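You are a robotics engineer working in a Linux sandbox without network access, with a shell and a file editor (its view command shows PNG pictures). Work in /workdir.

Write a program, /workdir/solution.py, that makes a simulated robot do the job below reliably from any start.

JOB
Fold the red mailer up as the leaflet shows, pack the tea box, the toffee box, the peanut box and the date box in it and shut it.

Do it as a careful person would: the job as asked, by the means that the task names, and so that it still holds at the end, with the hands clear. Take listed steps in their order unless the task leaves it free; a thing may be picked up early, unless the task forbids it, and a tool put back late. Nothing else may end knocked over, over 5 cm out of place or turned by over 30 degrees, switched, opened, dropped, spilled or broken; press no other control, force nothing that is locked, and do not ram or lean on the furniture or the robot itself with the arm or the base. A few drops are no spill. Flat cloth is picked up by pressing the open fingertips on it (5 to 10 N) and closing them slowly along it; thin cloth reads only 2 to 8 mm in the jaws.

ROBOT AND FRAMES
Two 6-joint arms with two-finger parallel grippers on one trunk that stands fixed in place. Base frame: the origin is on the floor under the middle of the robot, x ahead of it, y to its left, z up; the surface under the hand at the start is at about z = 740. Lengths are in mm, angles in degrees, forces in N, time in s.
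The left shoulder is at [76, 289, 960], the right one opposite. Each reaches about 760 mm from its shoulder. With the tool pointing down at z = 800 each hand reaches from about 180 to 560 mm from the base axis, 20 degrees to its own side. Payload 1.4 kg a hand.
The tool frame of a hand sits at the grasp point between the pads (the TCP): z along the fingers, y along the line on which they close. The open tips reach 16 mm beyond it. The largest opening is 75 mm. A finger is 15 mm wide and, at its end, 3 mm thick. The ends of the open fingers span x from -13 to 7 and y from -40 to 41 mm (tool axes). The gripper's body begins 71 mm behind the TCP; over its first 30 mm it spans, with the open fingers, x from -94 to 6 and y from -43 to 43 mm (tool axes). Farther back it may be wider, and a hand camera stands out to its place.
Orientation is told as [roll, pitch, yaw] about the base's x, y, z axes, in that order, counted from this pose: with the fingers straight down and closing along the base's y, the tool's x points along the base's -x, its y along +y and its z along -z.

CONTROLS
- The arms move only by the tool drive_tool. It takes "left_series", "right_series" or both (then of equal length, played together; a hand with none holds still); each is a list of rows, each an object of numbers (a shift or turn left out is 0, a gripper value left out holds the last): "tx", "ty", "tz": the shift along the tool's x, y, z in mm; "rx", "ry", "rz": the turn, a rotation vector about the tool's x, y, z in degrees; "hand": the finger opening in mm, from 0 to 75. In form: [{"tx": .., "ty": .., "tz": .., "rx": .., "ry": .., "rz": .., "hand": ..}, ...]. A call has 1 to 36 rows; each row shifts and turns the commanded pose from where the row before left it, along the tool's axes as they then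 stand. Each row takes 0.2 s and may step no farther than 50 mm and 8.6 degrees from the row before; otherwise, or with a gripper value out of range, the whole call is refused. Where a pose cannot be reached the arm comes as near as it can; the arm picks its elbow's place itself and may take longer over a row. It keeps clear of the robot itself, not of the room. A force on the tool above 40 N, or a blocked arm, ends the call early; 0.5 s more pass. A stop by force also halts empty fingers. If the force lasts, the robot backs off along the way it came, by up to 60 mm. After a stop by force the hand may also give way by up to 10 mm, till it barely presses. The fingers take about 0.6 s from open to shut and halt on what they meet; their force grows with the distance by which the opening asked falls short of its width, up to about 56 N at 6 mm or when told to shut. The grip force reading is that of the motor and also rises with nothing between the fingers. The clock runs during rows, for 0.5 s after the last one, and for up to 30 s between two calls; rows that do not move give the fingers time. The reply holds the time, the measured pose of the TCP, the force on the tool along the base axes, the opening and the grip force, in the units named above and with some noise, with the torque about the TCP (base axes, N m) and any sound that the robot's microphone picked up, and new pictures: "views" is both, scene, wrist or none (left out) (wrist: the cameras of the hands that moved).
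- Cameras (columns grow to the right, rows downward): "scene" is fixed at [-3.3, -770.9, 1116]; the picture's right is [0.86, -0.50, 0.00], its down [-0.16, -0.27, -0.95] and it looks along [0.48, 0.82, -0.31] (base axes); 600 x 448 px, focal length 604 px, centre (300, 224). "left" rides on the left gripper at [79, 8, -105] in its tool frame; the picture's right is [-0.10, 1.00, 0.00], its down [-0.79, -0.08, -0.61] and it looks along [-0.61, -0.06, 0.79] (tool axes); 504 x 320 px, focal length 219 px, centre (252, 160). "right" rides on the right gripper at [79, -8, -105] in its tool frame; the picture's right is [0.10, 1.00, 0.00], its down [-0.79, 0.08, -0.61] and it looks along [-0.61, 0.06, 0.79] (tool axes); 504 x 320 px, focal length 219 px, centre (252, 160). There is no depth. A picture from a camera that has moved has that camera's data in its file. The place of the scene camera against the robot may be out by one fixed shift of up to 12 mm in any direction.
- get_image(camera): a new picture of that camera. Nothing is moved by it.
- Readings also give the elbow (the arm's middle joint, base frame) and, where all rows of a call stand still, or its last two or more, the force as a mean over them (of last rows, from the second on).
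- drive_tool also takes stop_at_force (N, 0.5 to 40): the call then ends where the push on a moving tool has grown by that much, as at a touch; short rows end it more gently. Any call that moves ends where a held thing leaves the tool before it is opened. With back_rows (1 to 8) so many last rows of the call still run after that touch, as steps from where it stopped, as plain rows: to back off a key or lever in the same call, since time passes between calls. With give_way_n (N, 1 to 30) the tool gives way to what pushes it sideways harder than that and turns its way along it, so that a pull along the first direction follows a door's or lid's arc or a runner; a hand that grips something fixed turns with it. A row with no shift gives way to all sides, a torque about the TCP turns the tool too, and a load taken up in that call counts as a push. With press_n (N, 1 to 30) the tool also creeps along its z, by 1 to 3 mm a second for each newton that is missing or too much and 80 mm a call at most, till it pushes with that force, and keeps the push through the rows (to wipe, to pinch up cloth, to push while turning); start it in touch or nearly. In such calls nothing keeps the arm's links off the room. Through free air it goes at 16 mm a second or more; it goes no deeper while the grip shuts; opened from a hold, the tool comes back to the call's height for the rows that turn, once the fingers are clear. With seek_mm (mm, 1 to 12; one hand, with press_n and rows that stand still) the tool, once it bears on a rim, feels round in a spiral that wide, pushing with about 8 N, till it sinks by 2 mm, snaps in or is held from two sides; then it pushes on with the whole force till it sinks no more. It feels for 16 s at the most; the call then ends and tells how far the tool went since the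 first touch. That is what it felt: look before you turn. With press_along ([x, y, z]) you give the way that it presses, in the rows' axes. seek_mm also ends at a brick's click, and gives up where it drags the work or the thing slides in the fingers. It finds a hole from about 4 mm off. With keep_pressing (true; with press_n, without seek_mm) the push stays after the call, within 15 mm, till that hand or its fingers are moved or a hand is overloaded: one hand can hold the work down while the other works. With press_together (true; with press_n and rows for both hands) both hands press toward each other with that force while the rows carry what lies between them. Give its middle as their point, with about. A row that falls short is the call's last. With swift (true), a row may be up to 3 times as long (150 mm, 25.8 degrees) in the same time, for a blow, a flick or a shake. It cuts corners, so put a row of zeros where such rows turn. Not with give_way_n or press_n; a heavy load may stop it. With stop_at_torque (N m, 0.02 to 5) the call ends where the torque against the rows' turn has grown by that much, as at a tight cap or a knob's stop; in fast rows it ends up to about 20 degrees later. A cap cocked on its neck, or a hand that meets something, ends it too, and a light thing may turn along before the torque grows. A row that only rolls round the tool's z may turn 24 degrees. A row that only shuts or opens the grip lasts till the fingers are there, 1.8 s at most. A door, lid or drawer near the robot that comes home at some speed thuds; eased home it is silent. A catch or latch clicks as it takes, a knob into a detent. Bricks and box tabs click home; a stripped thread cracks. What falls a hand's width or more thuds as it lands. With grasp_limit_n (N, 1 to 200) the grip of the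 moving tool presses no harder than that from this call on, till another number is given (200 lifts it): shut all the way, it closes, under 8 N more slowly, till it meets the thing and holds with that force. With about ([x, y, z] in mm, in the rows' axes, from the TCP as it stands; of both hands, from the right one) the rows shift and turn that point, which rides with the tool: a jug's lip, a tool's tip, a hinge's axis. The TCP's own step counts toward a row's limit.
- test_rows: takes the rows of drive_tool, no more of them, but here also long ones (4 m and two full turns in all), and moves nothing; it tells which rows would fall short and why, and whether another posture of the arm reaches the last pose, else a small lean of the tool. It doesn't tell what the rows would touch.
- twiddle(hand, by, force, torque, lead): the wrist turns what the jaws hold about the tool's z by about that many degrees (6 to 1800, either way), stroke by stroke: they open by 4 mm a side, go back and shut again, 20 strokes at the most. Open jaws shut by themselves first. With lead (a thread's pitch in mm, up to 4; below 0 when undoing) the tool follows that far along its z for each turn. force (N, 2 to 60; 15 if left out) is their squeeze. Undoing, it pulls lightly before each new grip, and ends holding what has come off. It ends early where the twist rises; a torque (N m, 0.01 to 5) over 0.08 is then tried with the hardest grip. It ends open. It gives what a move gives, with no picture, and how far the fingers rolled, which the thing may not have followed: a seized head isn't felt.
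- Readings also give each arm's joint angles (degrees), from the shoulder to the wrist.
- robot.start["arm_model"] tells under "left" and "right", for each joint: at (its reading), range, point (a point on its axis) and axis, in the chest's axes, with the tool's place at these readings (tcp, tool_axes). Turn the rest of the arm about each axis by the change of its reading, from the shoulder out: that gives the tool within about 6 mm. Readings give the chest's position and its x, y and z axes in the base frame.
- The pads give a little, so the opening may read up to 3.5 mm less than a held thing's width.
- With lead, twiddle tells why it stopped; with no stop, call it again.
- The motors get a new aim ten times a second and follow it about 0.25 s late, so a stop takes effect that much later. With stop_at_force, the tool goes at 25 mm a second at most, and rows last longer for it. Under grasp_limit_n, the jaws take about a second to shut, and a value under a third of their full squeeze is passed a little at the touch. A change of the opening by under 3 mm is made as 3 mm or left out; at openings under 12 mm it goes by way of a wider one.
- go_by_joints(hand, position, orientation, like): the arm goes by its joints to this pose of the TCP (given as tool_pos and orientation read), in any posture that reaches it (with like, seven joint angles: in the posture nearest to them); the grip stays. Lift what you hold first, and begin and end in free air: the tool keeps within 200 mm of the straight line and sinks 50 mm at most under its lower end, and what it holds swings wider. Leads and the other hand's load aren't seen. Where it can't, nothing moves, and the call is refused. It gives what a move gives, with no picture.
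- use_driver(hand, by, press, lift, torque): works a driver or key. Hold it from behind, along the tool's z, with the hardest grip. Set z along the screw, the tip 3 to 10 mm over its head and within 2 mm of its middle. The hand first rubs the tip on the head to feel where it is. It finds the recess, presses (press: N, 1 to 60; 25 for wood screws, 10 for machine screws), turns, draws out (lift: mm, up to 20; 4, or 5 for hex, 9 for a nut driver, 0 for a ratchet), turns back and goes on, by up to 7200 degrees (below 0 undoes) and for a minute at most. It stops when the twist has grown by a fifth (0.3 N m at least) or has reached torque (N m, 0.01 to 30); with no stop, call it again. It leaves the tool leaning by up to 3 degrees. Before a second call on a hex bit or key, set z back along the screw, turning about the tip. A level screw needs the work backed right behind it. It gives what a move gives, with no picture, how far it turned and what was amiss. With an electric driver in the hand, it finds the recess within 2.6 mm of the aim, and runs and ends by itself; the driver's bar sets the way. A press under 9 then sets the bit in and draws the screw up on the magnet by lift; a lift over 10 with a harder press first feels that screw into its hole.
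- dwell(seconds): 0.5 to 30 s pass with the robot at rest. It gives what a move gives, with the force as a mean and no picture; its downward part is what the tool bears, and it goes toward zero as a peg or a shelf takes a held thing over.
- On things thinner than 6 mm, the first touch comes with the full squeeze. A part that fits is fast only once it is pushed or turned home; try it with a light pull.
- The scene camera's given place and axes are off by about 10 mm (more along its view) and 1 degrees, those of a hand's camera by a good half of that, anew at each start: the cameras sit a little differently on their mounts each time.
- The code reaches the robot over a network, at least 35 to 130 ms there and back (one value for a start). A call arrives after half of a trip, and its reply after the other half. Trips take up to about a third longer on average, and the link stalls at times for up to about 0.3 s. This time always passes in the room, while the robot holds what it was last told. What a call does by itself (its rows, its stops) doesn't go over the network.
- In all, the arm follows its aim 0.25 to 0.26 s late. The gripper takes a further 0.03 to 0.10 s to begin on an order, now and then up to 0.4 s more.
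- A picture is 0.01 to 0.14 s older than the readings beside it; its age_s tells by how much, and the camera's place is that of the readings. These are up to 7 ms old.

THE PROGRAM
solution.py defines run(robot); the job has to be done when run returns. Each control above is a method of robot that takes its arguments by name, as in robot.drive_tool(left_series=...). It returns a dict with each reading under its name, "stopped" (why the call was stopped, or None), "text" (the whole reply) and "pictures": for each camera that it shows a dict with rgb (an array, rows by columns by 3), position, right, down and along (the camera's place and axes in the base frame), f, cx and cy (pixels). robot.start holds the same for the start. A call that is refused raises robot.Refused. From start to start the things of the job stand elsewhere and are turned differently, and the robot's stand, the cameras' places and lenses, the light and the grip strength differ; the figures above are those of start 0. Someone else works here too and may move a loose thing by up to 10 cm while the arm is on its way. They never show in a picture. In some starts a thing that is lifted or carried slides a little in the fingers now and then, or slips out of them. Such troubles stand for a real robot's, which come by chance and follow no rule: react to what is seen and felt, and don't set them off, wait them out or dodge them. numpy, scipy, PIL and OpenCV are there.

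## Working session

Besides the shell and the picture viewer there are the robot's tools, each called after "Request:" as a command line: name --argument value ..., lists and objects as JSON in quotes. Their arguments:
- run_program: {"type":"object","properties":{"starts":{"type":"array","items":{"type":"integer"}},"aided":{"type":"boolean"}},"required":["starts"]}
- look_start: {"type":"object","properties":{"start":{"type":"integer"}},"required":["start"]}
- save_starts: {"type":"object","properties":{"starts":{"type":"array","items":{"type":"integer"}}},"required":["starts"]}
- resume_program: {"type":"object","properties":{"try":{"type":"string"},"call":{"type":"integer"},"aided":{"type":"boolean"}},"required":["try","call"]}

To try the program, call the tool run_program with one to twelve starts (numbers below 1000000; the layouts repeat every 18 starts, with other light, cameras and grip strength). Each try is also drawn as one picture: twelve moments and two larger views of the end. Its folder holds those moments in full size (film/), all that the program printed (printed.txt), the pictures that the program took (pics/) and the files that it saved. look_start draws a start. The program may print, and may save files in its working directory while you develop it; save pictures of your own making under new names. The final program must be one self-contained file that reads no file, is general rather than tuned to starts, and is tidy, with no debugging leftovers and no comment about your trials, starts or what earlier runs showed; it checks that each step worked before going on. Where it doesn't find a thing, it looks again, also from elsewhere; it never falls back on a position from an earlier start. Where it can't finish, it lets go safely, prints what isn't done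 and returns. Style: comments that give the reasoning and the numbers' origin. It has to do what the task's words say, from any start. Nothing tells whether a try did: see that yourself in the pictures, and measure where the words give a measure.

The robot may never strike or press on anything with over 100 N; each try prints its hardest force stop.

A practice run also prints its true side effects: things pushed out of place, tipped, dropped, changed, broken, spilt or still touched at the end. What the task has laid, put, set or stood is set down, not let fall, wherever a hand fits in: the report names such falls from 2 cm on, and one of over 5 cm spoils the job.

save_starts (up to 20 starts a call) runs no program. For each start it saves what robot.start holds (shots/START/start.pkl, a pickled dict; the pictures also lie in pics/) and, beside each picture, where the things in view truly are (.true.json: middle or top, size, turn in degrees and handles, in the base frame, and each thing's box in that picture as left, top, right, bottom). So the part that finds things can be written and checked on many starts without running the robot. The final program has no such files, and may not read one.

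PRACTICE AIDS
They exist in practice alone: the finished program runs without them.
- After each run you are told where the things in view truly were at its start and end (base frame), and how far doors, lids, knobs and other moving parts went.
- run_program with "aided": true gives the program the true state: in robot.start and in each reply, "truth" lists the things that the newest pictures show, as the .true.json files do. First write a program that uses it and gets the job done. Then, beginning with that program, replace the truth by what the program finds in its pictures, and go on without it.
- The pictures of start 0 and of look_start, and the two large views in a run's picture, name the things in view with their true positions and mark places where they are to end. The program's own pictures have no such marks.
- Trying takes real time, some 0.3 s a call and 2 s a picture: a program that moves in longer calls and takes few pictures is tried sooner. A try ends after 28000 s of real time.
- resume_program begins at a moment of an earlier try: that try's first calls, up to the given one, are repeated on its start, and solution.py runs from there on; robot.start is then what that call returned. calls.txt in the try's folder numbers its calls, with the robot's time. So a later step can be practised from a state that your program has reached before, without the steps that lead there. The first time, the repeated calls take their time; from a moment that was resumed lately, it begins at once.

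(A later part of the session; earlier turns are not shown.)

```bash
cd /workdir && cat src/2_shapes.py src/3_vision.py
```

```text
# ---------------------------------------------------------------------------------------------------------- things

class Thing:
    """Flat plates of one colour, joined by hinges, that rest on the table.

    plates: name -> (parent, point on the hinge, hinge axis, outline), all as the plates lie when unfolded.
    colour: (hue, its tolerance, least and most saturation), measured in pictures balanced on the grey table.
    """

    def __init__(self, name, plates, thickness, colour):
        self.name, self.plates, self.thickness, self.colour = name, plates, thickness, colour
        self.pose = np.zeros(3)                                 # x, y, yaw
        self.screen = None                                      # another thing that may hide this one
        self.lift = 0                                           # height of what it rests on, over the table
        self.angles = {name: 0.0 for name in list(plates)[1:]}
        self.moves = np.eye(len(plates), dtype=bool)            # [i, j]: plate j goes along when plate i is turned
        self.chart = np.full((1200, 1200), -1, np.int16)        # the plate at each half millimetre
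        outlines = [np.array(plate[3], float) for plate in plates.values()]
        self.outlines = [np.c_[outline, np.full(len(outline), thickness / 2)] for outline in outlines]
        for index, (parent, *_) in enumerate(plates.values()):
            if parent:
                self.moves[:, index] |= self.moves[:, self.index(parent)]
            cv2.fillPoly(self.chart, [np.int32((outlines[index][:, ::-1] * 2 + 600).round())], index)
        rim = [(*point, *unit(b - a), index) for index, outline in enumerate(outlines)
               for a, b in zip(outline, np.roll(outline, -1, 0))
               for point in np.linspace(a, b, 2 * int(np.linalg.norm(b - a) / 4) + 1)[1::2]]
        rim = np.array(rim)
        self.rim, self.rim_plate = np.c_[rim[:, :2], 0 * rim[:, 0]], rim[:, 4].astype(int)
        self.rim_way = np.c_[rim[:, 2:4], 0 * rim[:, 0]]
        spots = [(*point, thickness - 1.5, index) for index, outline in enumerate(outlines)
                 for point in grid(*(np.linspace(a + 2, b - 2, 2 + int((b - a) / 16))
                                     for a, b in zip(outline.min(0), outline.max(0))))
                 if self.plate_at(point) == index]
        self.spots, self.spot_plate = np.array(spots)[:, :3], np.array(spots)[:, 3].astype(int)

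    def index(self, plate):
        return list(self.plates).index(plate)

    def plate_at(self, points):
        cells = np.clip(points[..., :2] * 2 + 600.5, 0, 1199).astype(int)
        return self.chart[cells[..., 0], cells[..., 1]]

    @property
    def base(self):
        return on_table(*self.pose) @ frame(origin=Z * self.lift)

    def frames(self):
        """For each plate, the motion from its unfolded place to where it is now."""
        frames = {}
        for name, (parent, point, axis, _) in self.plates.items():
            frames[name] = self.base if not parent else frames[parent] @ about(
                vec(*point, self.thickness / 2), vec(*axis, 0) * self.angles[name])
        return np.array(list(frames.values()))

    @staticmethod
    def place(frames, plates, points):
        return np.einsum('nij,nj->ni', frames[plates, :3, :3], points) + frames[plates, :3, 3]

    def surface(self):
        """Points all over the thing, in the base frame."""
        points = np.vstack([self.spots, self.rim + Z * self.thickness])
        return self.place(self.frames(), np.r_[self.spot_plate, self.rim_plate], points)

    def depth(self, frames, eye, rays):
        """How far along each ray from the eye the nearest plate lies."""
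        eyes = np.einsum('pi,pij->pj', eye - frames[:, :3, 3], frames[:, :3, :3])[:, None]
        rays = rays @ frames[:, :3, :3]
        nearest = np.full(rays.shape[1], np.inf)
        for layer in np.linspace(0, self.thickness, 2 + int(self.thickness / 4)):
            far = (layer - eyes[..., 2]) / (rays[..., 2] + 1e-12)
            hit = self.plate_at(eyes[..., :2] + far[..., None] * rays[..., :2]) == np.arange(len(frames))[:, None]
            nearest = np.minimum(nearest, np.where(hit & (far > 0), far, np.inf).min(0))
        return nearest

    def hides(self, eye, points):
        return self.depth(self.frames(), eye, unit(points - eye)) < np.linalg.norm(points - eye, axis=1) - 6


def make_mailer():
    """The blank as measured from rectified pictures: origin in the middle of its floor, x toward the lid, y left.
    A positive angle lifts a plate off the table."""
    def both(half):
        return half + [(x, -y) for x, y in half[::-1]]

    plates = {
        'floor': (None, None, None, both([(-51.5, 93.25), (51.5, 93.25)])),
        'front': ('floor', (-51.5, 0), (0, 1), both([(-101.8, 1), (-104.6, 7), (-111.8, 10), (-111.8, 90), (-51.5, 90)])),
        'back': ('floor', (51.5, 0), (0, -1), both([(51.5, 90), (112.4, 90)])),
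        'lid': ('back', (112.4, 0), (0, -1), both([(112.4, 82), (212, 82)])),
        'tuck': ('lid', (212, 0), (0, -1), both([(212, 76), (248, 76), (257, 73), (263.5, 67), (266.6, 58)]))}
    ear = [(55, 90), (55, 131), (59, 135), (95, 135), (109.7, 110), (110.3, 90)]
    wing = [(113, 82), (117, 93), (122.5, 102), (131.5, 112), (143.5, 122), (157, 132), (186.5, 132), (204, 82)]
    for side, s in SIGN.items():
        for name, parent, outline in (
                ('front ear', 'front', [(-x, y) for x, y in ear]), ('back ear', 'back', ear), ('wing', 'lid', wing),
                ('outer', 'floor', [(-53, 93.25), (-53, 154.4), (53, 154.4), (53, 93.25)]),
                ('ridge', side + ' outer', [(-49.3, 154.4), (-49, 161.1), (49, 161.1), (49.3, 154.4)]),
                ('inner', side + ' ridge', [(-49, 161.1), (-46, 218), (46, 218), (49, 161.1)])):
            plates[f'{side} {name}'] = (parent, (0, s * outline[0][1]), (s, 0), [(x, s * y) for x, y in outline])
    return Thing('mailer', plates, 3, (3, 8, .42, 1))


BOX_LENGTH, BOX_WIDTH, BOX_HEIGHT = 60, 36, 18
# Glare leaves little saturation on the boxes' tops; the peanut box's hue is also that of the beige leaflet and walls.
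BOX_COLOURS = {'tea box': (126, 32, .08, 1), 'toffee box': (347, 10, .1, .56), 'peanut box': (41, 9, .24, 1),
               'date box': (310, 24, .08, 1)}


def make_box(name, mailer):
    outline = np.array([(-1, -1), (1, -1), (1, 1), (-1, 1)]) * (BOX_WIDTH / 2, BOX_LENGTH / 2)
    box = Thing(name, {'box': (None, None, None, outline)}, BOX_HEIGHT, BOX_COLOURS[name])
    box.screen = mailer
    return box


# ---------------------------------------------------------------------------------------------------------- seeing

FOCUS = vec(0, 0, 220)                          # a camera's own small error is a turn about this point, and a shift
PLAY = vec(.17, .17, .17, .9, .9, .9)           # its spread: what play in the joints leaves after calibration
OPEN_TIPS = np.array([(5.5, -38.7, 16), (5.5, 38.7, 16)])   # the open fingers' ends as their own camera sees them


def told_camera(data):
    axes = np.column_stack([data['right'], data['down'], data['along']])
    return frame(pointing(axes[:, 2], axes[:, 0]), data['position'])


def sample(image, pixels):
    """Bilinear lookup at an array of (column, row); 0 outside the picture."""
    flat = np.float32(pixels).reshape(-1, 2)
    rows = np.resize(flat, (len(flat) // 1000 + 1, 1000, 2))    # remap takes no very long rows
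    values = cv2.remap(image, rows, None, cv2.INTER_LINEAR)
    return values.reshape(-1, *image.shape[2:])[:len(flat)].reshape(*pixels.shape[:-1], *image.shape[2:])


class Picture:
    """A picture, its camera's calibrated place, and where the robot hides the view."""

    def __init__(self, rig, name, data):
        self.rig, self.name, self.told = rig, name, told_camera(data)
        self.focal, self.centre = data['f'], vec(data['cx'], data['cy']) - .5
        self.slip, self.masks = np.zeros(6), {}
        if name in SIGN:
            self.motors = joint_angles(name, self.told @ inverse(rig.arms[name].mount))
        self.mounted = self.place_for(rig.arms[name].error if name in SIGN else rig.scene_error)
        self.rgb = self.balanced(np.float32(data['rgb']))
        self.hsv = cv2.cvtColor(cv2.GaussianBlur(self.rgb, (0, 0), .7) / 255, cv2.COLOR_RGB2HSV)
        self.clear = self.clear_view()

    def balanced(self, rgb):
        """Take out the light's and the camera's cast by making the table a neutral 160."""
        table = sample(rgb, self.project(grid(np.arange(300, 680, 10), np.arange(-500, 500, 10), [TABLE])))
        table = table[(table.min(1) > 70) & (table.min(1) > .75 * table.max(1))]
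        return rgb * (160 / np.median(table, 0)) if len(table) > 20 else rgb

    def place_for(self, error):
        if self.name not in SIGN:
            return self.told @ frame(turn(error[:3]), error[3:])
        arm = self.rig.arms[self.name]
        return arm.links(self.motors, error)[-1] @ arm.camera_mount(error)

    @property
    def camera(self):
        return self.mounted @ about(FOCUS, self.slip[:3], self.slip[3:])

    def project(self, points, camera=None):
        seen = carry(inverse(self.camera if camera is None else camera), points)
        return seen[..., :2] / seen[..., 2:].clip(5) * self.focal + self.centre

    def rays(self, pixels):
        return unit(np.c_[(pixels - self.centre) / self.focal, np.ones(len(pixels))]) @ self.camera[:3, :3].T

    def clear_view(self):
        """1 where neither the arms' model nor anything dark grey (grippers, trunk) is in the way."""
        value, grey = self.hsv[..., 2], self.hsv[..., 1] < .2
        hidden = cv2.morphologyEx(np.uint8(grey & (value < .3)), cv2.MORPH_OPEN, np.ones((7, 7)))
        view = inverse(self.camera)
        for arm in self.rig.arms.values():
            solids = hand_solids(arm.hand, round(arm.opening))
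            for solid in solids[:-2] if arm.hand == self.name else solids:
                corners = carry(arm.links(arm.motors)[-1], solid)
                if carry(view, corners)[:, 2].min() > 10:
                    cv2.fillConvexPoly(hidden, cv2.convexHull(np.int32(self.project(corners))), 1)
            balls = arm.limbs(arm.motors)
            for ball, seen in zip(balls, carry(view, balls)):
                if seen[2] > 70:
                    cv2.circle(hidden, np.int32(self.project(ball)).tolist(), int(38 * self.focal / seen[2]), 1, -1)
        hidden[[0, -1]] = hidden[:, [0, -1]] = 1
        return np.float32(1 - cv2.dilate(hidden, np.ones((9, 9))))

    def mask(self, colour):
        """Two channels: whether a pixel has this colour, and how much of it there is (linear in the light)."""
        if colour not in self.masks:
            hue, tolerance, least, most = colour
            hues, saturation, value = np.moveaxis(self.hsv, -1, 0)
            mask = ((abs(wrap(hues - hue)) < tolerance) & (saturation > least) & (saturation <= most)
                    & (saturation * value > .025))
            mask = cv2.morphologyEx(np.float32(mask), cv2.MORPH_CLOSE, np.ones((3, 3)))     # over creases and print
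            mask = cv2.morphologyEx(mask, cv2.MORPH_OPEN, np.ones((3, 3)))                  # less colour fringes
            if colour in BOX_COLOURS.values():                                              # whole, whatever their print
                joined = cv2.morphologyEx(np.uint8(mask), cv2.MORPH_CLOSE, np.ones((9, 9)))
                for patch in cv2.findContours(joined, cv2.RETR_EXTERNAL, cv2.CHAIN_APPROX_SIMPLE)[0]:
                    cv2.fillConvexPoly(mask, cv2.convexHull(patch), 1)
            self.masks[colour] = np.dstack([mask, self.rgb @ np.float32(cos(hue - vec(0, 120, 240)))])
        return self.masks[colour]

    def evidence(self, colour):
        """1 where the colour is, -1 where it plainly isn't, 0 where the robot is in the way."""
        mask = self.mask(colour)[..., 0]
        return mask - (1 - mask) * self.clear


def search(thing, pictures, reach, step):
    """Move the thing, within `reach` of its pose, to where most of it lies on its colour. Returns that share."""
    spots = carry(inverse(thing.base), thing.place(thing.frames(), thing.spot_plate, thing.spots))
    spots = spots[::1 + len(spots) // 200]
    maps = [cv2.GaussianBlur(picture.evidence(thing.colour), (0, 0), 1.5) for picture in pictures]
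    reach, step = vec(*reach), vec(*step)
    for _ in range(4):
        xs, ys, yaws = (at + s * np.arange(-(r // s), r // s + 1) for at, r, s in zip(thing.pose, reach, step))
        shifts, best = grid(xs, ys, [TABLE + thing.lift]), -np.inf
        for yaw in yaws:
            points = shifts[:, None] + spots @ turn(yaw * Z).T
            scores = sum(sample(image, picture.project(points)).mean(1).clip(0) for picture, image in zip(pictures, maps))
            if scores.max() > best:
                best, thing.pose = scores.max(), vec(*shifts[scores.argmax(), :2], yaw)
        reach, step = step * 1.01, step / 2
    return best


def outline_matches(thing, picture, reach):
    """Pair points of the model's silhouette with the colour's border, up to `reach` pixels across the outline.
    Returns their plates, unfolded places, outward normals and matched pixels, and how many points were in view."""
    frames, plates = thing.frames(), np.tile(thing.rim_plate, 2)
    low, high, ahead = (picture.project(thing.place(frames, plates, np.tile(thing.rim + shift, (2, 1))))
                        for shift in (0, Z * thing.thickness, thing.rim_way))
    normals = unit(ahead - low)[:, ::-1] * (1, -1) * np.repeat([1, -1], len(thing.rim))[:, None]
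    upper = ((high - low) * normals).sum(1) > 0                 # which face of the plate makes the outline there
    pixels = np.where(upper[:, None], high, low)
    keep = np.flatnonzero((sample(picture.clear, pixels + 2 * normals) > .99)
                          & (np.linalg.norm(ahead - low, axis=1) > .15))
    keep = keep[np.isinf(thing.depth(frames, picture.camera[:3, 3], picture.rays((pixels + 2.5 * normals)[keep])))]
    points = np.tile(thing.rim, (2, 1)) + upper[:, None] * Z * thing.thickness
    if thing.screen:
        keep = keep[~thing.screen.hides(picture.camera[:3, 3], thing.place(frames, plates, points)[keep])]
    offsets = np.arange(-reach - 3, reach + 3.1, .5)
    lines = pixels[keep, None] + offsets[:, None] * normals[keep, None]
    inside, amount = np.moveaxis(sample(picture.mask(thing.colour), lines), -1, 0)
    fall = amount[:, 3:-7] - amount[:, 7:-3]                    # over 2 px, at the offsets from -reach - 0.5 on
    border = (inside[:, :-12] + inside[:, 3:-9] > .7) & (inside[:, 12:] < .5) & (sample(picture.clear, lines[:, 12:]) > .5)
    peaks = fall[:, 1:-1] * border * (fall[:, 1:-1] >= np.maximum(fall[:, :-2], fall[:, 2:]))
    at = (peaks / (1 + (offsets[6:-6] / reach) ** 2)).argmax(1)
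    rows = np.flatnonzero(peaks[np.arange(len(at)), at] > 6)    # well over the grain
    before, peak, after = (fall[rows, at[rows] + k] for k in range(3))
    offset = offsets[at[rows] + 6] + (after - before) / (4 * (2 * peak - before - after) + 1e-6)
    found = keep[rows]
    return plates[found], points[found], normals[found], pixels[found] + offset[:, None] * normals[found], len(keep)


def fit(thing, pictures, reaches, pose=(15, 15, 8), hinges=3, play=PLAY):
    """Fit pose, hinge angles and each camera's slip to the outline (robust Gauss-Newton). The keyword arguments
    tell how far each may be from what is now believed. Returns the share of the outline that is where it should be."""
    names, own = list(thing.angles), 3 + len(thing.angles)
    prior = np.r_[thing.pose, list(thing.angles.values()), np.ravel([picture.slip for picture in pictures])]
    stiffness = np.r_[pose, np.broadcast_to(hinges, len(names)), np.tile(play, len(pictures))].clip(1e-3) ** -2.
    state = prior
    for reach in reaches:
        matches = [outline_matches(thing, picture, reach) for picture in pictures]
        for _ in range(3):
            frames, agreeing = thing.frames(), 0
            normal, slope = np.diag(stiffness), stiffness * (state - prior)
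            for n, (picture, (plates, unfolded, normals, targets, _)) in enumerate(zip(pictures, matches)):
                points, camera = thing.place(frames, plates, unfolded), picture.camera
                seen = carry(inverse(camera), points)
                miss = ((picture.project(points) - targets) * normals).sum(1)
                gain = np.c_[normals, -(normals * seen[:, :2]).sum(1) / seen[:, 2]] * picture.focal / seen[:, 2:]
                rows = np.zeros((len(miss), len(state)))
                rows[:, own + 6 * n:own + 6 * n + 6] = -np.c_[np.radians(np.cross(seen - FOCUS, gain)), gain]
                gain = gain @ camera[:3, :3].T                  # pixels of miss per mm that a point moves
                rows[:, :3] = np.c_[gain[:, :2], np.radians(np.cross(points - frames[0, :3, 3], gain)[:, 2])]
                for k, name in enumerate(names, 1):
                    _, point, axis, _ = thing.plates[name]
                    lever = points - carry(frames[k], vec(*point, thing.thickness / 2))
                    swing = np.cross(frames[k, :3, :2] @ axis, lever)
                    rows[:, 2 + k] = np.radians((swing * gain).sum(1)) * thing.moves[k, plates]
                weights = .5 / (1 + (miss / max(.7, reach / 4)) ** 2)
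                normal += rows.T @ (rows * weights[:, None])
                slope += rows.T @ (weights * miss)
                agreeing += (abs(miss) < 1.5).sum()
            state = state - np.linalg.solve(normal, slope)
            thing.pose, thing.angles = state[:3], dict(zip(names, state[3:own]))
            for n, picture in enumerate(pictures):
                part = slice(own + 6 * n, own + 6 * n + 6)
                picture.slip, picture.doubt = state[part], np.linalg.inv(normal[part, part])
    return agreeing / max(sum(match[4] for match in matches), 12)


def covered(thing, frames, picture):
    """The pixels that the thing would cover."""
    image = np.zeros(picture.clear.shape, np.uint8)
    for outline, motion in zip(thing.outlines, frames):
        corners = np.int32(picture.project(carry(motion, outline)) * 8)
        cv2.polylines(cv2.fillPoly(image, [corners], 1, shift=3), [corners], True, 1, shift=3)
    return image > 0


def scan(thing, pictures, name, angles):
    """Set a hinge to the angle at which the thing best covers its colour, and at which its plates' edges lie best on
    edges in the pictures, which also works for red before red. Between equals, the believed angle is kept."""
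    believed, rim, scores = thing.angles[name], thing.moves[thing.index(name)][thing.rim_plate], []
    evidence = [picture.evidence(thing.colour) for picture in pictures]
    shades = [np.log(cv2.GaussianBlur(picture.rgb[..., 0], (0, 0), .7) + 25) for picture in pictures]
    for angle in angles:
        thing.angles[name] = angle
        frames, score = thing.frames(), -.3 * min(abs(angle - believed), 25)
        points, ahead = (thing.place(frames, thing.rim_plate[rim], thing.rim[rim] + Z * thing.thickness / 2 + shift)
                         for shift in (0, thing.rim_way[rim]))
        for picture, colour, shade in zip(pictures, evidence, shades):
            eye, pixels = picture.camera[:3, 3], picture.project(points)
            along = picture.project(ahead) - pixels
            across = sample(shade, pixels[:, None] + np.arange(-3, 4)[:, None] * (unit(along)[:, None, ::-1] * (1, -1)))
            contrast = abs(across[:, 2:] - across[:, :-2]).max(1)
            weights = ~thing.hides(eye, points) * sample(picture.clear, pixels) * np.linalg.norm(along, axis=1).clip(0, 1.2)
            score += weights @ np.log(contrast.clip(.04, .2) / .1) + colour[covered(thing, frames, picture)].sum() / 15
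        scores.append(score)
    thing.angles[name] = angles[np.argmax(scores)]


def fingertips_in(picture):
    """Pixels of the ends of the fully open fingers, None where one doesn't stand out from what is behind it."""
    mount, found = picture.rig.arms[picture.name].mount, []
    for tip in OPEN_TIPS:
        end = picture.project(tip, mount)
        along = unit(end - picture.project(tip - 20 * Z, mount))
        steps = np.arange(-28, 28, .25)
        pixels = end + steps[:, None, None] * along + steps[:, None] * (along[1], -along[0])
        value = sample(picture.rgb[..., 0].copy(), pixels)     # red: alike for the table and the card
        dark, bright = np.percentile(value[:60], 4), np.median(value[150:])
        shape = cv2.morphologyEx(np.uint8(value < (dark + bright) / 2), cv2.MORPH_OPEN, np.ones((9, 9)))
        count, labels, stats, _ = cv2.connectedComponentsWithStats(shape)
        found.append(None)
        if count > 1 and bright > 1.7 * dark:
            rows, columns = np.nonzero(labels == 1 + stats[1:, cv2.CC_STAT_AREA].argmax())
            if rows.min() == 0 and 40 < rows.max() < 200:
                found[-1] = pixels[rows.max(), int(columns[rows > rows.max() - 10].mean() + .5)]
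    return found


def calibrate(rig, blank, pictures):
    """Fit the errors of both arms and of the scene camera, and the blank's pose, to pictures of the flat blank."""
    believed, sights = blank.pose, []
    for picture in pictures:
        picture.slip = np.zeros(6)
        search(blank, [picture], (60, 60, 12), (12, 12, 4))
        if fit(blank, [picture], (20, 12, 7, 4, 2), pose=(0, 0, 0), hinges=0, play=PLAY * 30) > .6:
            whiten = np.linalg.cholesky(np.linalg.inv(picture.doubt + np.diag(PLAY ** 2))).T
            sights.append((picture, inverse(blank.base) @ picture.camera, whiten))
        blank.pose = believed
    names = [picture.name for picture, _, _ in sights]
    if min(names.count('left'), names.count('right')) < 2:
        raise Setback("the hands' cameras didn't make out the flat blank")
    tips = {}                                                   # they tie each camera to its own fingers
    for hand in SIGN:
        for finger, pixels in enumerate(zip(*[fingertips_in(p) for p in pictures if p.name == hand])):
            pixels = [pixel for pixel in pixels if pixel is not None]
            if len(pixels) > 2:
                tips[hand, finger] = np.median(pixels, 0)

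    def errors(x):
        return {'left': ARM_ERROR + x[:21] * ARM_SPREAD, 'right': ARM_ERROR + x[21:42] * ARM_SPREAD,
                'scene': x[42:48] * SCENE_SPREAD}

    def misses(x):
        error, base, result = errors(x), on_table(*(believed + x[48:])), [x[:48]]
        for picture, camera, whiten in sights:
            slip = inverse(picture.place_for(error[picture.name])) @ base @ camera
            result.append(whiten @ np.r_[turn_vector(slip), carry(slip, FOCUS) - FOCUS])
        for (hand, finger), pixel in tips.items():
            mount = rig.arms[hand].camera_mount(error[hand])
            result.append((sights[names.index(hand)][0].project(OPEN_TIPS[finger], mount) - pixel) / .6)
        return np.concatenate(result)

    x = np.zeros(51)
    for tolerance in (100, 30, 8, 3, 3):                        # Gauss-Newton, ever less trusting of outliers
        miss = misses(x)
        slopes = np.array([misses(x + nudge) - miss for nudge in np.eye(len(x)) / 100]).T * 100
        weights = np.r_[np.ones(48), (1 + (miss[48:] / tolerance) ** 2) ** -.5]
        x = x - np.linalg.lstsq(slopes * weights[:, None], miss * weights, rcond=None)[0]
    blank.pose, rig.scene_error = believed + x[48:], errors(x)['scene']
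    for hand, arm in rig.arms.items():
        arm.error = errors(x)[hand]
        arm.goal = arm.way(arm.aim)
    for picture in pictures:
        picture.slip, picture.mounted = np.zeros(6), picture.place_for(errors(x)[picture.name])
    return np.sqrt(np.mean(misses(x)[48:] ** 2))
```

```bash
cd /workdir && cat src/5_boxes.py && cat s && ls runs | tail -30 && nproc && free -g
```

```text
# ------------------------------------------------------------------------------------------------- the small boxes

# Two rows of two on the tray's floor, 6 mm or more apart and clear of where the lid's wings and tuck go down. The jaws
# close across a box's length, and the hand leans to pass between the front wall and the raised lid: (place, grasp).
SLOTS = [(vec(x, y, 3), Way((along, 0, 6), reaching(0, tilt)))
         for x, along, tilt in ((25, -9, 42), (-18, 5, 27)) for y in (35, -35)]
TURNS = [frame(turn(angle * Z)) for angle in (0, 180, 90, -90)]
GRASPS = [Way((tilt / 10, 0, 6), reaching(0, tilt)).carried(turned)
          for tilt in (10, 22, 0, 32, -12, 40, 46) for turned in TURNS]
ASIDE = 325                                     # boxes farther than this to the side are clear of the folding hands


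@lru_cache(None)
def hand_faces(hand, opening):
    """Planes of the hand's solids, and where each solid's planes begin."""
    faces = [np.vstack([np.unique(ConvexHull(solid).equations.round(3), axis=0),
                        np.c_[np.eye(3), -solid.max(0)], np.c_[-np.eye(3), solid.min(0)]])
             for solid in hand_solids(hand, opening)]
    return np.vstack(faces), np.cumsum([0] + [len(planes) for planes in faces[:-1]])


class Packer:
    """Finds, picks and places the small boxes."""

    def __init__(self, bench):
        self.bench, self.rig, self.mailer, self.boxes = bench, bench.rig, bench.mailer, bench.boxes
        self.table_middle = self.mailer.pose[1]

    def seen(self, box, pictures, reach):
        """Look for the box within reach of where it was; its pose changes only if it is found."""
        before, fits = box.pose, []
        for picture in pictures:
            picture.slip = np.zeros(6)
        if search(box, pictures, (min(reach, 290), reach, 0), (12, 12, 1)) > .1:
            search(box, pictures, (12, 12, 90), (4, 4, 10))
            rough, middle = box.pose, carry(box.base, BOX_HEIGHT / 2 * Z)
            pictures = [picture for picture in pictures if sample(picture.mask(box.colour), picture.project(middle))[0]]
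            for yaw in (0, 45, 90, 135):                        # a small picture of a box fits several turns
                box.pose = rough + yaw * Z
                fits.append((fit(box, pictures, (14, 9, 6, 4, 3), (15, 15, 30), play=PLAY * 2), box.pose))
                for picture in pictures:
                    picture.slip = np.zeros(6)
        support, box.pose = max([(0, before)] + fits, key=lambda result: result[0])
        found = support > (.2 if self.in_tray(box) else .4)     # in the tray's shade only a box's top has its colour
        box.pose = box.pose if found else before
        box.lift = 3 * self.in_tray(box)
        return found

    def place_in_tray(self, box):
        return carry(inverse(self.mailer.base), box.base[:3, 3])

    def in_tray(self, box):
        return all(abs(self.place_in_tray(box)[:2]) < (50, 86)) and self.mailer.angles['right outer'] > 45

    def packed(self, box):
        """Whether the box lies in the tray, clear of the lid's wings and tuck and of the other row (or past mending)."""
        corners = carry(inverse(self.mailer.base) @ box.base, box.outlines[0])
        tidy = corners[:, 0].min() > -48 and abs(corners[:, 1]).max() < 82 and np.ptp(corners[:, 0]) < 54
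        return self.in_tray(box) and (tidy or not self.grasps(box, GRASPS))

    def find(self, box, pictures=None):
        """Search tray and table: in the given pictures, then twice from over the middle and over both sides."""
        before = box.pose
        for wide in ([None] if pictures else []) + [(0, -330, 210), (60, -420, 170)]:
            if wide:
                pictures = []
                for view in (HOME, Way(wide, leaning(-10, 0, 180))):
                    self.bench.both(view)
                    pictures += self.rig.pictures()
            tray = [(self.mailer.pose, pictures[1:3], 48)] if self.mailer.angles['right outer'] > 45 else []
            for box.pose, shots, reach in tray + [(vec(480, 0, 0), pictures, 660)]:
                if self.seen(box, shots, reach):
                    return
        box.pose = before
        box.lift = 3 * self.in_tray(box)
        raise Setback(f"the {box.name} isn't in view")

    def room(self, hand, way, obstacles, opening=75):
        """The least gap of hand and wrist to things, table, trunk and leaflet; a degree to a joint stop counts 3 mm."""
        arm = self.rig.arms[hand]
        leeway = 3 * (arm.leeway(way) - 4)
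        if leeway < 0:
            return leeway - 20
        planes, cuts = hand_faces(hand, opening)
        things = np.maximum.reduceat(carry(inverse(way.tool), obstacles) @ planes[:, :3].T + planes[:, 3], cuts, 1)
        body = carry(way.tool, np.vstack(hand_solids(hand, 75)[4:]))
        balls = arm.limbs(arm.motors_for(way))[-9:]
        wrist = np.linalg.norm(balls[:, None] - obstacles[::4], axis=2).min() - 42
        trunk = [np.maximum(points[:, 0] - 140, points[:, 2] - 893).min() - 25 for points in (body, balls - 38)]
        parts = np.vstack([body, balls + 30 * X])               # the leaflet's board stands behind the work, leaning back
        leaflet = max(670, way.place[0] + 45) - (parts[:, 0] - (parts[:, 2] - TABLE) / 2).max()
        return min(leeway, things.min(), wrist, body[:, 2].min() - TABLE - 4, leaflet, *trunk, 15)

    def route(self, hand, start, end, obstacles):
        """Waypoints from one pose in the air to another: straight, else round the mailer's side, else over it."""
        arm, best = self.rig.arms[hand], (-np.inf, None)
        middle = arm.between(start, end, .5)
        wide, top = middle.by(y=330 * SIGN[hand] - middle.place[1]), TABLE + 250
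        for path in ([end], [wide, end], [wide.by(z=70), end], [middle.by(z=top - middle.place[2]), end]):
            room = min(self.room(hand, arm.between(a, b, share), obstacles)
                       for a, b in zip([start] + path, path) for share in np.linspace(.1, .9, 9))
            if room > best[0]:
                best = room, path
            if room > 10:
                break
        return best[1]

    def obstacles(self, box):
        return np.vstack([thing.surface() for thing in (self.mailer, *self.boxes) if thing is not box])

    def grasps(self, box, grasps):
        """The grasps that a hand can make with 4 mm to spare, as (room, hand, grasp)."""
        obstacles = self.obstacles(box)
        options = [(min(self.room(hand, grasp.carried(box.base).by(z=up), obstacles) for up in (0, 45)), hand, grasp)
                   for hand in SIGN if box.pose[1] * SIGN[hand] > -60 for grasp in grasps]
        return [option for option in options if option[0] > 4]

    def go(self, hand, box, way, **options):
        """Bring one hand to a pose in the air, while the other waits wide of the mailer."""
        obstacles, other = self.obstacles(box), OTHER[hand]
        waiting = Way((400, 330 * SIGN[other], TABLE + 170), reaching(0, 15))
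        self.rig.move({h: self.route(h, self.rig.arms[h].goal, goal, obstacles)
                       for h, goal in ((hand, way), (other, waiting))}, **options)

    def pick(self, box, hand, grasp):
        """Grip the box where the hand's own camera finds it, and lift it just over the other boxes."""
        arm, planned = self.rig.arms[hand], box.pose
        over_walls = 55 * self.in_tray(box)
        self.go(hand, box, grasp.carried(box.base).by(z=45 + over_walls), grips={hand: 75})
        if not over_walls and not self.seen(box, self.rig.pictures(hand), 36):
            raise Setback(f'the {box.name} is no longer there')
        box.pose[2] = planned[2] + wrap(box.pose[2] - planned[2], 180)
        way = grasp.carried(box.base)
        if self.room(hand, way, self.obstacles(box)) < 0:
            raise Setback(f'the {box.name} lies otherwise than planned')
        self.rig.move({hand: [way.by(z=30), way.by(z=8)]}, mm=12)
        for aim in (2, -1, -4, -7):                             # till the table holds the tips back
            self.rig.move({hand: [way.by(z=aim)]})
            height = arm.way(arm.motors).place[2] - way.place[2]
            if height > aim + 2.5:
                break
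        if height > 7:
            raise Setback(f'a finger came down on top of the {box.name}')
        way = way.by(z=height + 2.5)
        self.rig.move({hand: [way]})
        self.rig.move({hand: [way]}, {hand: 0}, wait=6, grasp_limit_n=9)            # light carton: a gentle grip
        self.check_held(box, hand, grasp)
        self.rig.move({hand: [way.by(z=30 + over_walls)]}, mm=15)
        if over_walls:
            self.rig.move({hand: [way.by(-15, self.mailer.pose[1] - way.place[1] + 190 * SIGN[hand], 85)]}, mm=25)
        self.check_held(box, hand, grasp)

    def check_held(self, box, hand, grasp):
        if abs(self.rig.arms[hand].opening - abs(grasp.axes[:2, 1]) @ (BOX_WIDTH, BOX_LENGTH)) > 5:
            raise Setback(f"the {box.name} isn't square in the jaws")

    def put(self, hand, way, up):
        """Set the held box down from just above, open the jaws a little and rise."""
        self.rig.move({hand: [way.by(z=-1.5)]}, mm=8)
        self.rig.move(grips={hand: min(self.rig.arms[hand].opening + 6, 75)}, wait=2)
        self.rig.move({hand: [way.by(z=10), way.by(z=20), way.by(z=up)]}, mm=25)

    def set_aside(self, box):
        """Carry the box to a free spot beside the work, lying the way that it will be packed."""
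        options, obstacles, plans = self.grasps(box, GRASPS), self.obstacles(box), []
        if not options:
            return self.nudge(box)
        for x, y in grid((400, 480, 440, 520, 360), (345, 390, 435)):
            for rank, (room, hand, grasp) in enumerate(options):
                spot = vec(x, y * SIGN[hand])
                if np.linalg.norm(obstacles[:, :2] - spot, axis=1).min() < 58 or abs(spot[1] - self.table_middle) > 555:
                    continue
                for yaw in (0, 180):
                    way = grasp.carried(on_table(*spot, yaw))
                    merit = min(room, self.room(hand, way, obstacles)) - rank / 8 - y / 20 - (x not in (400, 480))
                    plans.append((merit, hand, grasp, way, vec(*spot, yaw)))
        if not plans:
            raise Setback(f'there is no free spot for the {box.name}')
        _, hand, grasp, way, pose = max(plans, key=lambda plan: plan[0])
        if self.room(hand, way, obstacles) < 3:
            return self.nudge(box)
        self.pick(box, hand, grasp)
        self.go(hand, box, way.by(z=28), mm=30)
        self.check_held(box, hand, grasp)
        self.put(hand, way, 50)
        box.pose = pose
        if not self.seen(box, self.rig.pictures(hand), 24):
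            raise Setback(f"the {box.name} isn't where it was put")

    def nudge(self, box):
        """Where the jaws can't get round the box, the shut fingers push it from one side toward open table."""
        hand = 'left' if box.pose[1] > 0 else 'right'
        obstacles, plans = self.obstacles(box), []
        azimuth = atan2(box.pose[1] - 300 * SIGN[hand], box.pose[0] - 60)
        for direction, tilt in grid(np.arange(0, 360, 30), (10, 25, 38, 46)):
            way_out, axes = heading(direction), reaching(azimuth, tilt)
            gap = np.linalg.norm(obstacles[:, :2] - box.pose[:2] - 45 * way_out[:2], axis=1).min()
            for behind in (32, 42, 52):
                way = Way(carry(box.base, 8 * Z) - behind * way_out, axes)
                if self.room(hand, way, np.vstack([obstacles, box.surface()]), 8) > 3:
                    gain = min(gap, 70) + 20 * way_out[:2] @ unit(vec(440, 350 * SIGN[hand]) - box.pose[:2]) - behind / 10
                    plans.append((gain, way, way.by(*((behind + 20) * way_out))))
        if not plans:
            raise Setback(f'the {box.name} is out of reach')
        _, start, end = max(plans, key=lambda plan: plan[0])
        self.go(hand, box, start.by(z=35), grips={hand: 8})
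        self.rig.move({hand: [start, end, end.by(z=45)]}, mm=8)
        self.rig.move(grips={hand: 75})
        if not self.seen(box, self.rig.pictures(hand), 100):
            raise Setback(f'the {box.name} is lost from view')

    def in_the_way(self, box):
        """Whether the blank on its way to the work pose, or the hands at work there, would meet the box."""
        shift = carry(on_table(*WORK_POSE), BLANK_MIDDLE) - carry(self.mailer.base, BLANK_MIDDLE) - 10 * X
        swept = self.mailer.surface()[:, None] + np.linspace(0, 1, 12)[:, None] * shift
        return abs(box.pose[1]) < ASIDE or np.linalg.norm(swept[..., :2] - box.pose[:2], axis=2).min() < 42

    def pack(self, box):
        """Put the box in the next free slot; if it lies badly for that, only lay it right."""
        taken = [self.place_in_tray(other) for other in self.boxes if other.lift and other is not box]
        free = [slot for slot in SLOTS if all(np.linalg.norm(slot[0] - place) > 21 for place in taken)]
        place, held = min(free, key=lambda slot: -3 * slot[0][0] - slot[0][1] * np.sign(box.pose[1]))
        options = self.grasps(box, [held.carried(turned) for turned in TURNS[:2]])
        if not options:
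            return self.set_aside(box)
        _, hand, grasp = max(options, key=lambda option: option[0])
        self.pick(box, hand, grasp)
        gate = held.by(-10, 190 * SIGN[hand], 30)
        self.go(hand, box, gate.carried(self.mailer.base), mm=30)
        self.bench.look()
        over = held.by(min(place[0], 12), place[1], 80)         # 16 mm over the walls
        path = gate.by(z=50), over, held.by(*place[:2], 50), held.by(*place[:2], 28)
        self.rig.move({hand: [way.carried(self.mailer.base) for way in path]}, mm=25)
        self.check_held(box, hand, grasp)
        self.put(hand, held.by(*place).carried(self.mailer.base), 50)
        self.rig.move({hand: [way.carried(self.mailer.base) for way in (over, Way((-40, place[1], 100), reaching(0, 22)))]},
                      {hand: 75})
        box.pose, box.lift = np.r_[carry(self.mailer.base, place)[:2], self.mailer.pose[2]], 3
        self.rig.move({hand: [Way((-40, 200 * SIGN[hand], 110), reaching(0, 22)).carried(self.mailer.base)]})
        self.bench.both(HOME)
        if not self.seen(box, self.bench.look()[1:], 30):       # only the hands' cameras see into the tray
            raise Setback(f"the {box.name} isn't seen in the mailer")


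#!/usr/bin/env python3
"""s [run] [-b] [-l]: compact summary of a multi-start run"""
import sys,glob,re
D=sorted(glob.glob('/workdir/runs/*')); n=sys.argv[1] if len(sys.argv)>1 and sys.argv[1][0]!='-' else D[-1].split('/')[-1][:3]
for d in D:
    if not d.split('/')[-1].startswith(n): continue
    out='#'+d.split('_start')[-1]; last={}; said=set(); k=''
    for l in open(d+'/out.txt'):
        l=l.rstrip()
        if l.startswith('  . bare'):
            if float(l.split()[-1])>.1: out+=' bare'+l.split()[-1]
            continue
        if l.startswith('  .'):
            k=l.split()[0]
            if re.search('thud|crack',l): out+=f' [{k} thud]'
            continue
        if l.startswith('  seen'):
            w=l.split(); e=max(abs(int(x)) for x in w[5][2:-1].split(','))
            if '-b' in sys.argv or (w[3]=='True' and e>11) or len(w)>7: out+=' ['+' '.join(w[1:4]+w[5:])+']'
            continue
        if l.startswith('== end'): out+=' '+l[3:]; continue
        if l.startswith('=='): w=l.split(); out+=('\n'+''.join(x[0] for x in w[1:-2])+w[-2] if '-l' in sys.argv else ' |'); continue
        if l.startswith(' look'):
            w=l.split(); bad=float(w[4][1:])<.7 or max(abs(int(x)) for x in w[3][2:-1].split(','))>3
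            if bad: out+=f' L{w[1]}{w[3]}{w[4]}'
            elif len(w)==6: out+='.'
            for a,e,t,q in re.findall(r'(\w+)=(-?\d+)/(-?\d+)(\??)',l):
                if abs(int(e)-int(t))>(12 if a[-1] in 'ERI' else 7): out+=f' {a}{e}/{t}{q}'
                elif abs(int(t)-last.get(a,0))>10 and a not in('LR','RR','LO','RO'): out+=f' {a}{t}'
                last[a]=int(t)
            continue
        if l.startswith(' survey'): out+=' m'+l.split()[-1]; continue
        l=re.sub(r'Not done.*|Trying to [^:]*: |Looking for the [^:]*: ','',l)[:130]; out+=f' [{k} {l if l not in said else "~"}]'; said.add(l)
    print(out)
051_start1
052_start18
052_start20
052_start21
052_start24
052_start26
052_start29
052_start30
052_start33
053_start18
054_start18
054_start20
054_start21
054_start24
054_start26
054_start29
054_start30
054_start33
055_start20
055_start21
055_start22
055_start23
055_start24
055_start25
055_start26
055_start27
055_start28
055_start29
055_start30
055_start34
2
               total        used        free      shared  buff/cache   available
Mem:               3           0           3           0           0           3
Swap:              0           0           0
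```

```bash
cd /workdir && grep -n "" runs/055_start30/out.txt | sed -n '/lift the back/,$p' | cut -c1-170 | head -60; echo; for s in 20 21 22 23 24 25 26 27 28 29 34; do echo "#$s $(grep survey runs/055_start$s/out.txt | tail -1)"; sed -n '/lift the back/,/lift the front/p' runs/055_start$s/out.txt | grep lift_back | sed -n '1,4p' | cut -c1-150; done
```

```text
69:== lift the back wall #92 t121
70:  .93 press:1198 l(6,22,10)F(-0,0,1)o19 r(200,-106,28)F(-0,-1,1)o60  
71:  . bare 0.007
72:  .96 press:1200 l(2,25,-0)F(0,-0,-21)o0  
73:  .97 lift_back:1246 r(200,-106,1)F(-0,-1,1)o59  
74:  .98 lift_back:1248 r(183,-100,1)F(-3,-0,-2)o60  
75:  .99 lift_back:1257 l(5,24,1)F(3,-1,-21)o0 r(150,-80,-1)F(-2,-0,-3)o60  
76:  .100 lift_back:1258 r(108,-86,60)F(0,-1,1)o60  
77:  .101 lift_back:1259 l(1,26,-1)F(0,0,-22)o0 r(197,-108,35)F(-1,-1,2)o60  
78:  .102 lift_back:1260 r(157,-83,2)F(0,-0,-1)o60  
79:  .103 lift_back:1261 r(20,-105,120)F(-0,-0,0)o60  
80:  .104 lift_back:1262  
81:  .105 lift_back:1264 r(144,-163,117)F(-0,-0,0)o60  
82:  .106 lift_back:1266 l(-4,82,94)F(-0,0,1)o0 r(123,-213,135)F(-0,-1,1)o60  
83:  .107 lift_back:1267 l(6,175,202)F(0,-0,1)o75 r(7,-176,205)F(0,0,1)o75 FRO=2  
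84: look 110 (409,-9,3) d(0,-0,0) s0.96 BAC=1/0 0.3s
85:  .111 press:1198 l(200,109,26)F(0,-0,-0)o60 r(5,-20,11)F(0,-0,0)o21 FRO=0  
86:  . bare 0.002
87:  .114 press:1200 r(-3,-20,-5)F(-0,-1,-19)o0 M=(424,-6,4)  
88:  .115 lift_back:1246 l(202,108,-0)F(0,-0,-1)o60  
89:  .116 lift_back:1248 l(192,107,-1)F(-4,-1,-3)o60  
90:  .117 lift_back:1257 l(191,106,-1)F(-7,-3,-2)o61 r(1,-19,-2)F(2,1,-19)o0  
91:  .118 lift_back:1258 l(111,88,57)F(-0,1,2)o60 M=(422,-7,4)  
92:  .119 lift_back:1259 l(198,108,33)F(0,0,0)o60 r(-3,-18,-5)F(-0,-1,-20)o0  
93:  .120 lift_back:1260 l(159,82,2)F(-0,1,-1)o60  
94:  .121 lift_back:1261 l(20,107,119)F(-0,-0,0)o60  
95:  .122 lift_back:1262  
96:  .123 lift_back:1264 l(145,166,113)F(0,-0,-0)o60  
97:  .124 lift_back:1266 l(125,216,133)F(-0,0,0)o60 r(-4,-80,92)F(-0,-0,2)o0 M=(423,-7,4)  
98:  .125 lift_back:1267 l(6,174,205)F(-0,0,1)o75 r(7,-175,204)F(-0,-0,3)o75  
99: look 128 (409,-9,3) d(0,0,0) s0.96 BAC=1/0 0.3s
100:  .129 press:1198 l(7,22,11)F(-0,-0,1)o19 r(204,-107,30)F(-0,-0,-0)o60  
101:  . bare 0.005
102:  .132 press:1200 l(0,25,-1)F(-0,0,-21)o0  
103:  .133 lift_back:1246 r(202,-106,1)F(0,-0,1)o60  
104:  .134 lift_back:1248 r(183,-100,1)F(-2,1,-3)o60  
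105:  .135 lift_back:1257 l(5,23,1)F(2,-1,-20)o0 r(150,-80,-0)F(-2,-0,-3)o60  
106:  .136 lift_back:1258 r(109,-86,59)F(-0,-1,1)o60  
107:  .137 lift_back:1259 l(1,25,-1)F(-1,0,-20)o0 r(199,-107,35)F(0,-0,-0)o60  
108:  .138 lift_back:1260 r(154,-83,1)F(0,-1,-1)o60  
109:  .139 lift_back:1261 r(19,-106,121)F(0,0,-0)o60  
110:  .140 lift_back:1262  
111:  .141 lift_back:1264 r(145,-164,119)F(0,0,-1)o60  
112:  .142 lift_back:1266 l(-3,82,92)F(-1,0,3)o0 r(126,-214,135)F(1,0,-2)o60 M=(424,-7,4)  
113:  .143 lift_back:1267 l(6,176,202)F(-0,-0,4)o75 r(7,-174,203)F(0,-0,1)o75 FRO=2  
114: look 146 (409,-9,3) d(-0,1,1) s0.96 BAC=1/1 0.3s
115:  .147 press:1198 l(198,110,27)F(-1,1,3)o60 r(5,-20,11)F(-0,-0,1)o11 FRO=0  
116:  . bare 0.001
117:  .150 press:1200 r(-1,-20,-5)F(-1,-1,-19)o0  
118:  .151 lift_back:1246 l(198,110,-1)F(0,0,1)o60  
119:  .152 lift_back:1248 l(191,108,-2)F(-4,-2,-3)o60  
120:  .153 lift_back:1257 l(189,107,-2)F(-6,-4,-3)o61 r(4,-19,-2)F(2,1,-19)o0  
121:  .154 lift_back:1258 l(108,90,54)F(-1,1,4)o60 M=(423,-7,4)  
122:  .155 lift_back:1259 l(198,109,33)F(-0,0,0)o60 r(-2,-19,-5)F(-1,-1,-18)o0  
123:  .156 lift_back:1260 l(191,103,3)F(-5,-1,0)o61  
124:  .157 lift_back:1261 l(19,106,118)F(-1,1,2)o60  
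125:  .158 lift_back:1262  
126:  .159 lift_back:1264 l(144,164,113)F(0,0,-0)o60  
127:  .160 lift_back:1266 l(124,215,133)F(-0,0,1)o60 r(-0,-80,92)F(-1,-0,3)o0  
128:  .161 lift_back:1267 l(6,177,204)F(-1,-0,4)o75 r(9,-174,203)F(-0,-0,2)o75 BAC=2 FRO=2  

#20  survey (411,-5,-0) gauge(-6,2,-0) misfit 0.67
  .89 lift_back:1246 r(205,-110,1)F(1,1,-2)o60  
  .90 lift_back:1248 r(194,-105,-1)F(-3,2,-4)o60  
  .91 lift_back:1257 l(7,21,0)F(3,-1,-22)o0 r(191,-103,-1)F(-6,3,-3)o61 M=(416,-7,0)  
  .92 lift_back:1258 r(113,-91,58)F(-0,0,1)o60 M=(415,-7,-1)  
#21  survey (409,10,-3) gauge(-9,1,-0) misfit 0.66
  .112 lift_back:1246 r(205,-106,-1)F(1,1,-2)o61  
  .113 lift_back:1248 r(193,-104,-1)F(-3,2,-4)o61  
  .114 lift_back:1257 l(4,19,-1)F(3,-1,-22)o0 r(191,-104,-2)F(-5,4,-4)o60 M=(417,10,-4)  
  .115 lift_back:1258 r(165,-104,78)F(-6,3,-2)o60 BAC=23 LID=14 RW=13  
#22  survey (411,-15,3) gauge(4,-1,-0) misfit 0.65
  .74 lift_back:1246 r(204,-108,0)F(1,1,-3)o60  
  .75 lift_back:1248 r(193,-105,-1)F(-4,1,-2)o60  
  .76 lift_back:1257 l(8,24,1)F(3,-2,-22)o0 r(192,-103,1)F(-6,3,-3)o60  
  .77 lift_back:1258 r(167,-103,78)F(-7,2,-0)o60 BAC=22 LID=15 RW=13  
#23  survey (406,-8,2) gauge(1,2,1) misfit 0.63
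  .97 lift_back:1246 r(202,-107,2)F(1,0,-0)o60  
  .98 lift_back:1248 r(190,-107,-0)F(-3,1,-3)o60  
  .99 lift_back:1257 l(6,19,1)F(3,-1,-22)o0 r(188,-107,-1)F(-6,3,-2)o61  
  .100 lift_back:1258 r(165,-107,76)F(-6,3,-0)o61 BAC=21 LID=14 RW=16  
#24  survey (410,-2,-4) gauge(1,4,-0) misfit 0.74
  .97 lift_back:1246 r(201,-108,-0)F(1,1,-1)o60  
  .98 lift_back:1248 r(193,-105,-0)F(-3,1,-4)o60  
  .99 lift_back:1257 l(3,19,0)F(3,-1,-22)o0 r(190,-104,-1)F(-6,3,-3)o60  
  .100 lift_back:1258 r(109,-89,55)F(-0,-0,2)o60 M=(409,-6,-5)  
#25  survey (416,-4,-2) gauge(-0,4,1) misfit 0.66
  .103 lift_back:1246 r(205,-106,-1)F(1,1,-2)o60  
  .104 lift_back:1248 r(194,-104,-0)F(-2,2,-5)o60  
  .105 lift_back:1257 l(7,20,1)F(2,-1,-21)o0 r(191,-103,-1)F(-6,3,-4)o60 M=(416,-7,-3)  
  .106 lift_back:1258 r(167,-104,75)F(-6,3,-2)o60 BAC=22 LID=14 M=(415,-7,-3) RW=12  
#26  survey (406,5,-2) gauge(-7,1,-0) misfit 0.65
  .135 lift_back:1246 r(203,-109,-2)F(0,0,-0)o60  
  .136 lift_back:1248 r(192,-106,-2)F(-4,1,-3)o60  
  .137 lift_back:1257 l(7,21,1)F(3,-1,-22)o0 r(189,-105,-2)F(-6,3,-3)o61 M=(412,5,-2)  
  .138 lift_back:1258 r(111,-93,58)F(-0,0,1)o60 M=(411,5,-3)  
#27  survey (400,-3,-2) gauge(-8,-2,-1) misfit 0.67
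  .101 lift_back:1246 r(202,-107,-1)F(1,0,-0)o60  
  .102 lift_back:1248 r(193,-104,-0)F(-4,1,-3)o60  
  .103 lift_back:1257 l(6,21,-0)F(2,-1,-20)o0 r(191,-103,-1)F(-6,3,-3)o60  
  .104 lift_back:1258 r(109,-88,55)F(-0,-0,2)o60 M=(405,0,-3)  
#28  survey (402,6,-3) gauge(5,4,0) misfit 0.75
  .113 lift_back:1246 r(202,-110,4)F(1,1,-1)o60  
  .114 lift_back:1248 r(190,-107,3)F(-2,3,-5)o60  
  .115 lift_back:1257 l(5,20,0)F(3,-1,-22)o0 r(185,-106,2)F(-4,4,-5)o60  
  .116 lift_back:1258 r(163,-106,78)F(-6,3,-1)o60 BAC=22 LID=14 M=(396,2,-3) RW=14  
#29  survey (407,-2,0) gauge(7,-3,-1) misfit 0.65
  .106 lift_back:1246 r(205,-109,-0)F(0,1,-1)o60  
  .107 lift_back:1248 r(191,-107,-1)F(-3,2,-4)o60  
  .108 lift_back:1257 l(8,22,2)F(3,-2,-22)o0 r(190,-106,-1)F(-6,3,-3)o60  
  .109 lift_back:1258 r(167,-106,75)F(-6,3,-1)o60 BAC=22 LID=14 RW=14  
#34  survey (407,-9,5) gauge(-14,1,-1) misfit 0.60
  .162 lift_back:1246 r(195,-106,-14)F(2,1,-3)o60  
  .163 lift_back:1248 r(201,-107,6)F(-2,3,-8)o60  
  .164 lift_back:1257 l(7,22,-0)F(2,-1,-21)o0 r(182,-81,6)F(-3,1,-7)o60  
  .165 lift_back:1258 r(118,-87,48)F(0,0,-1)o60  
```

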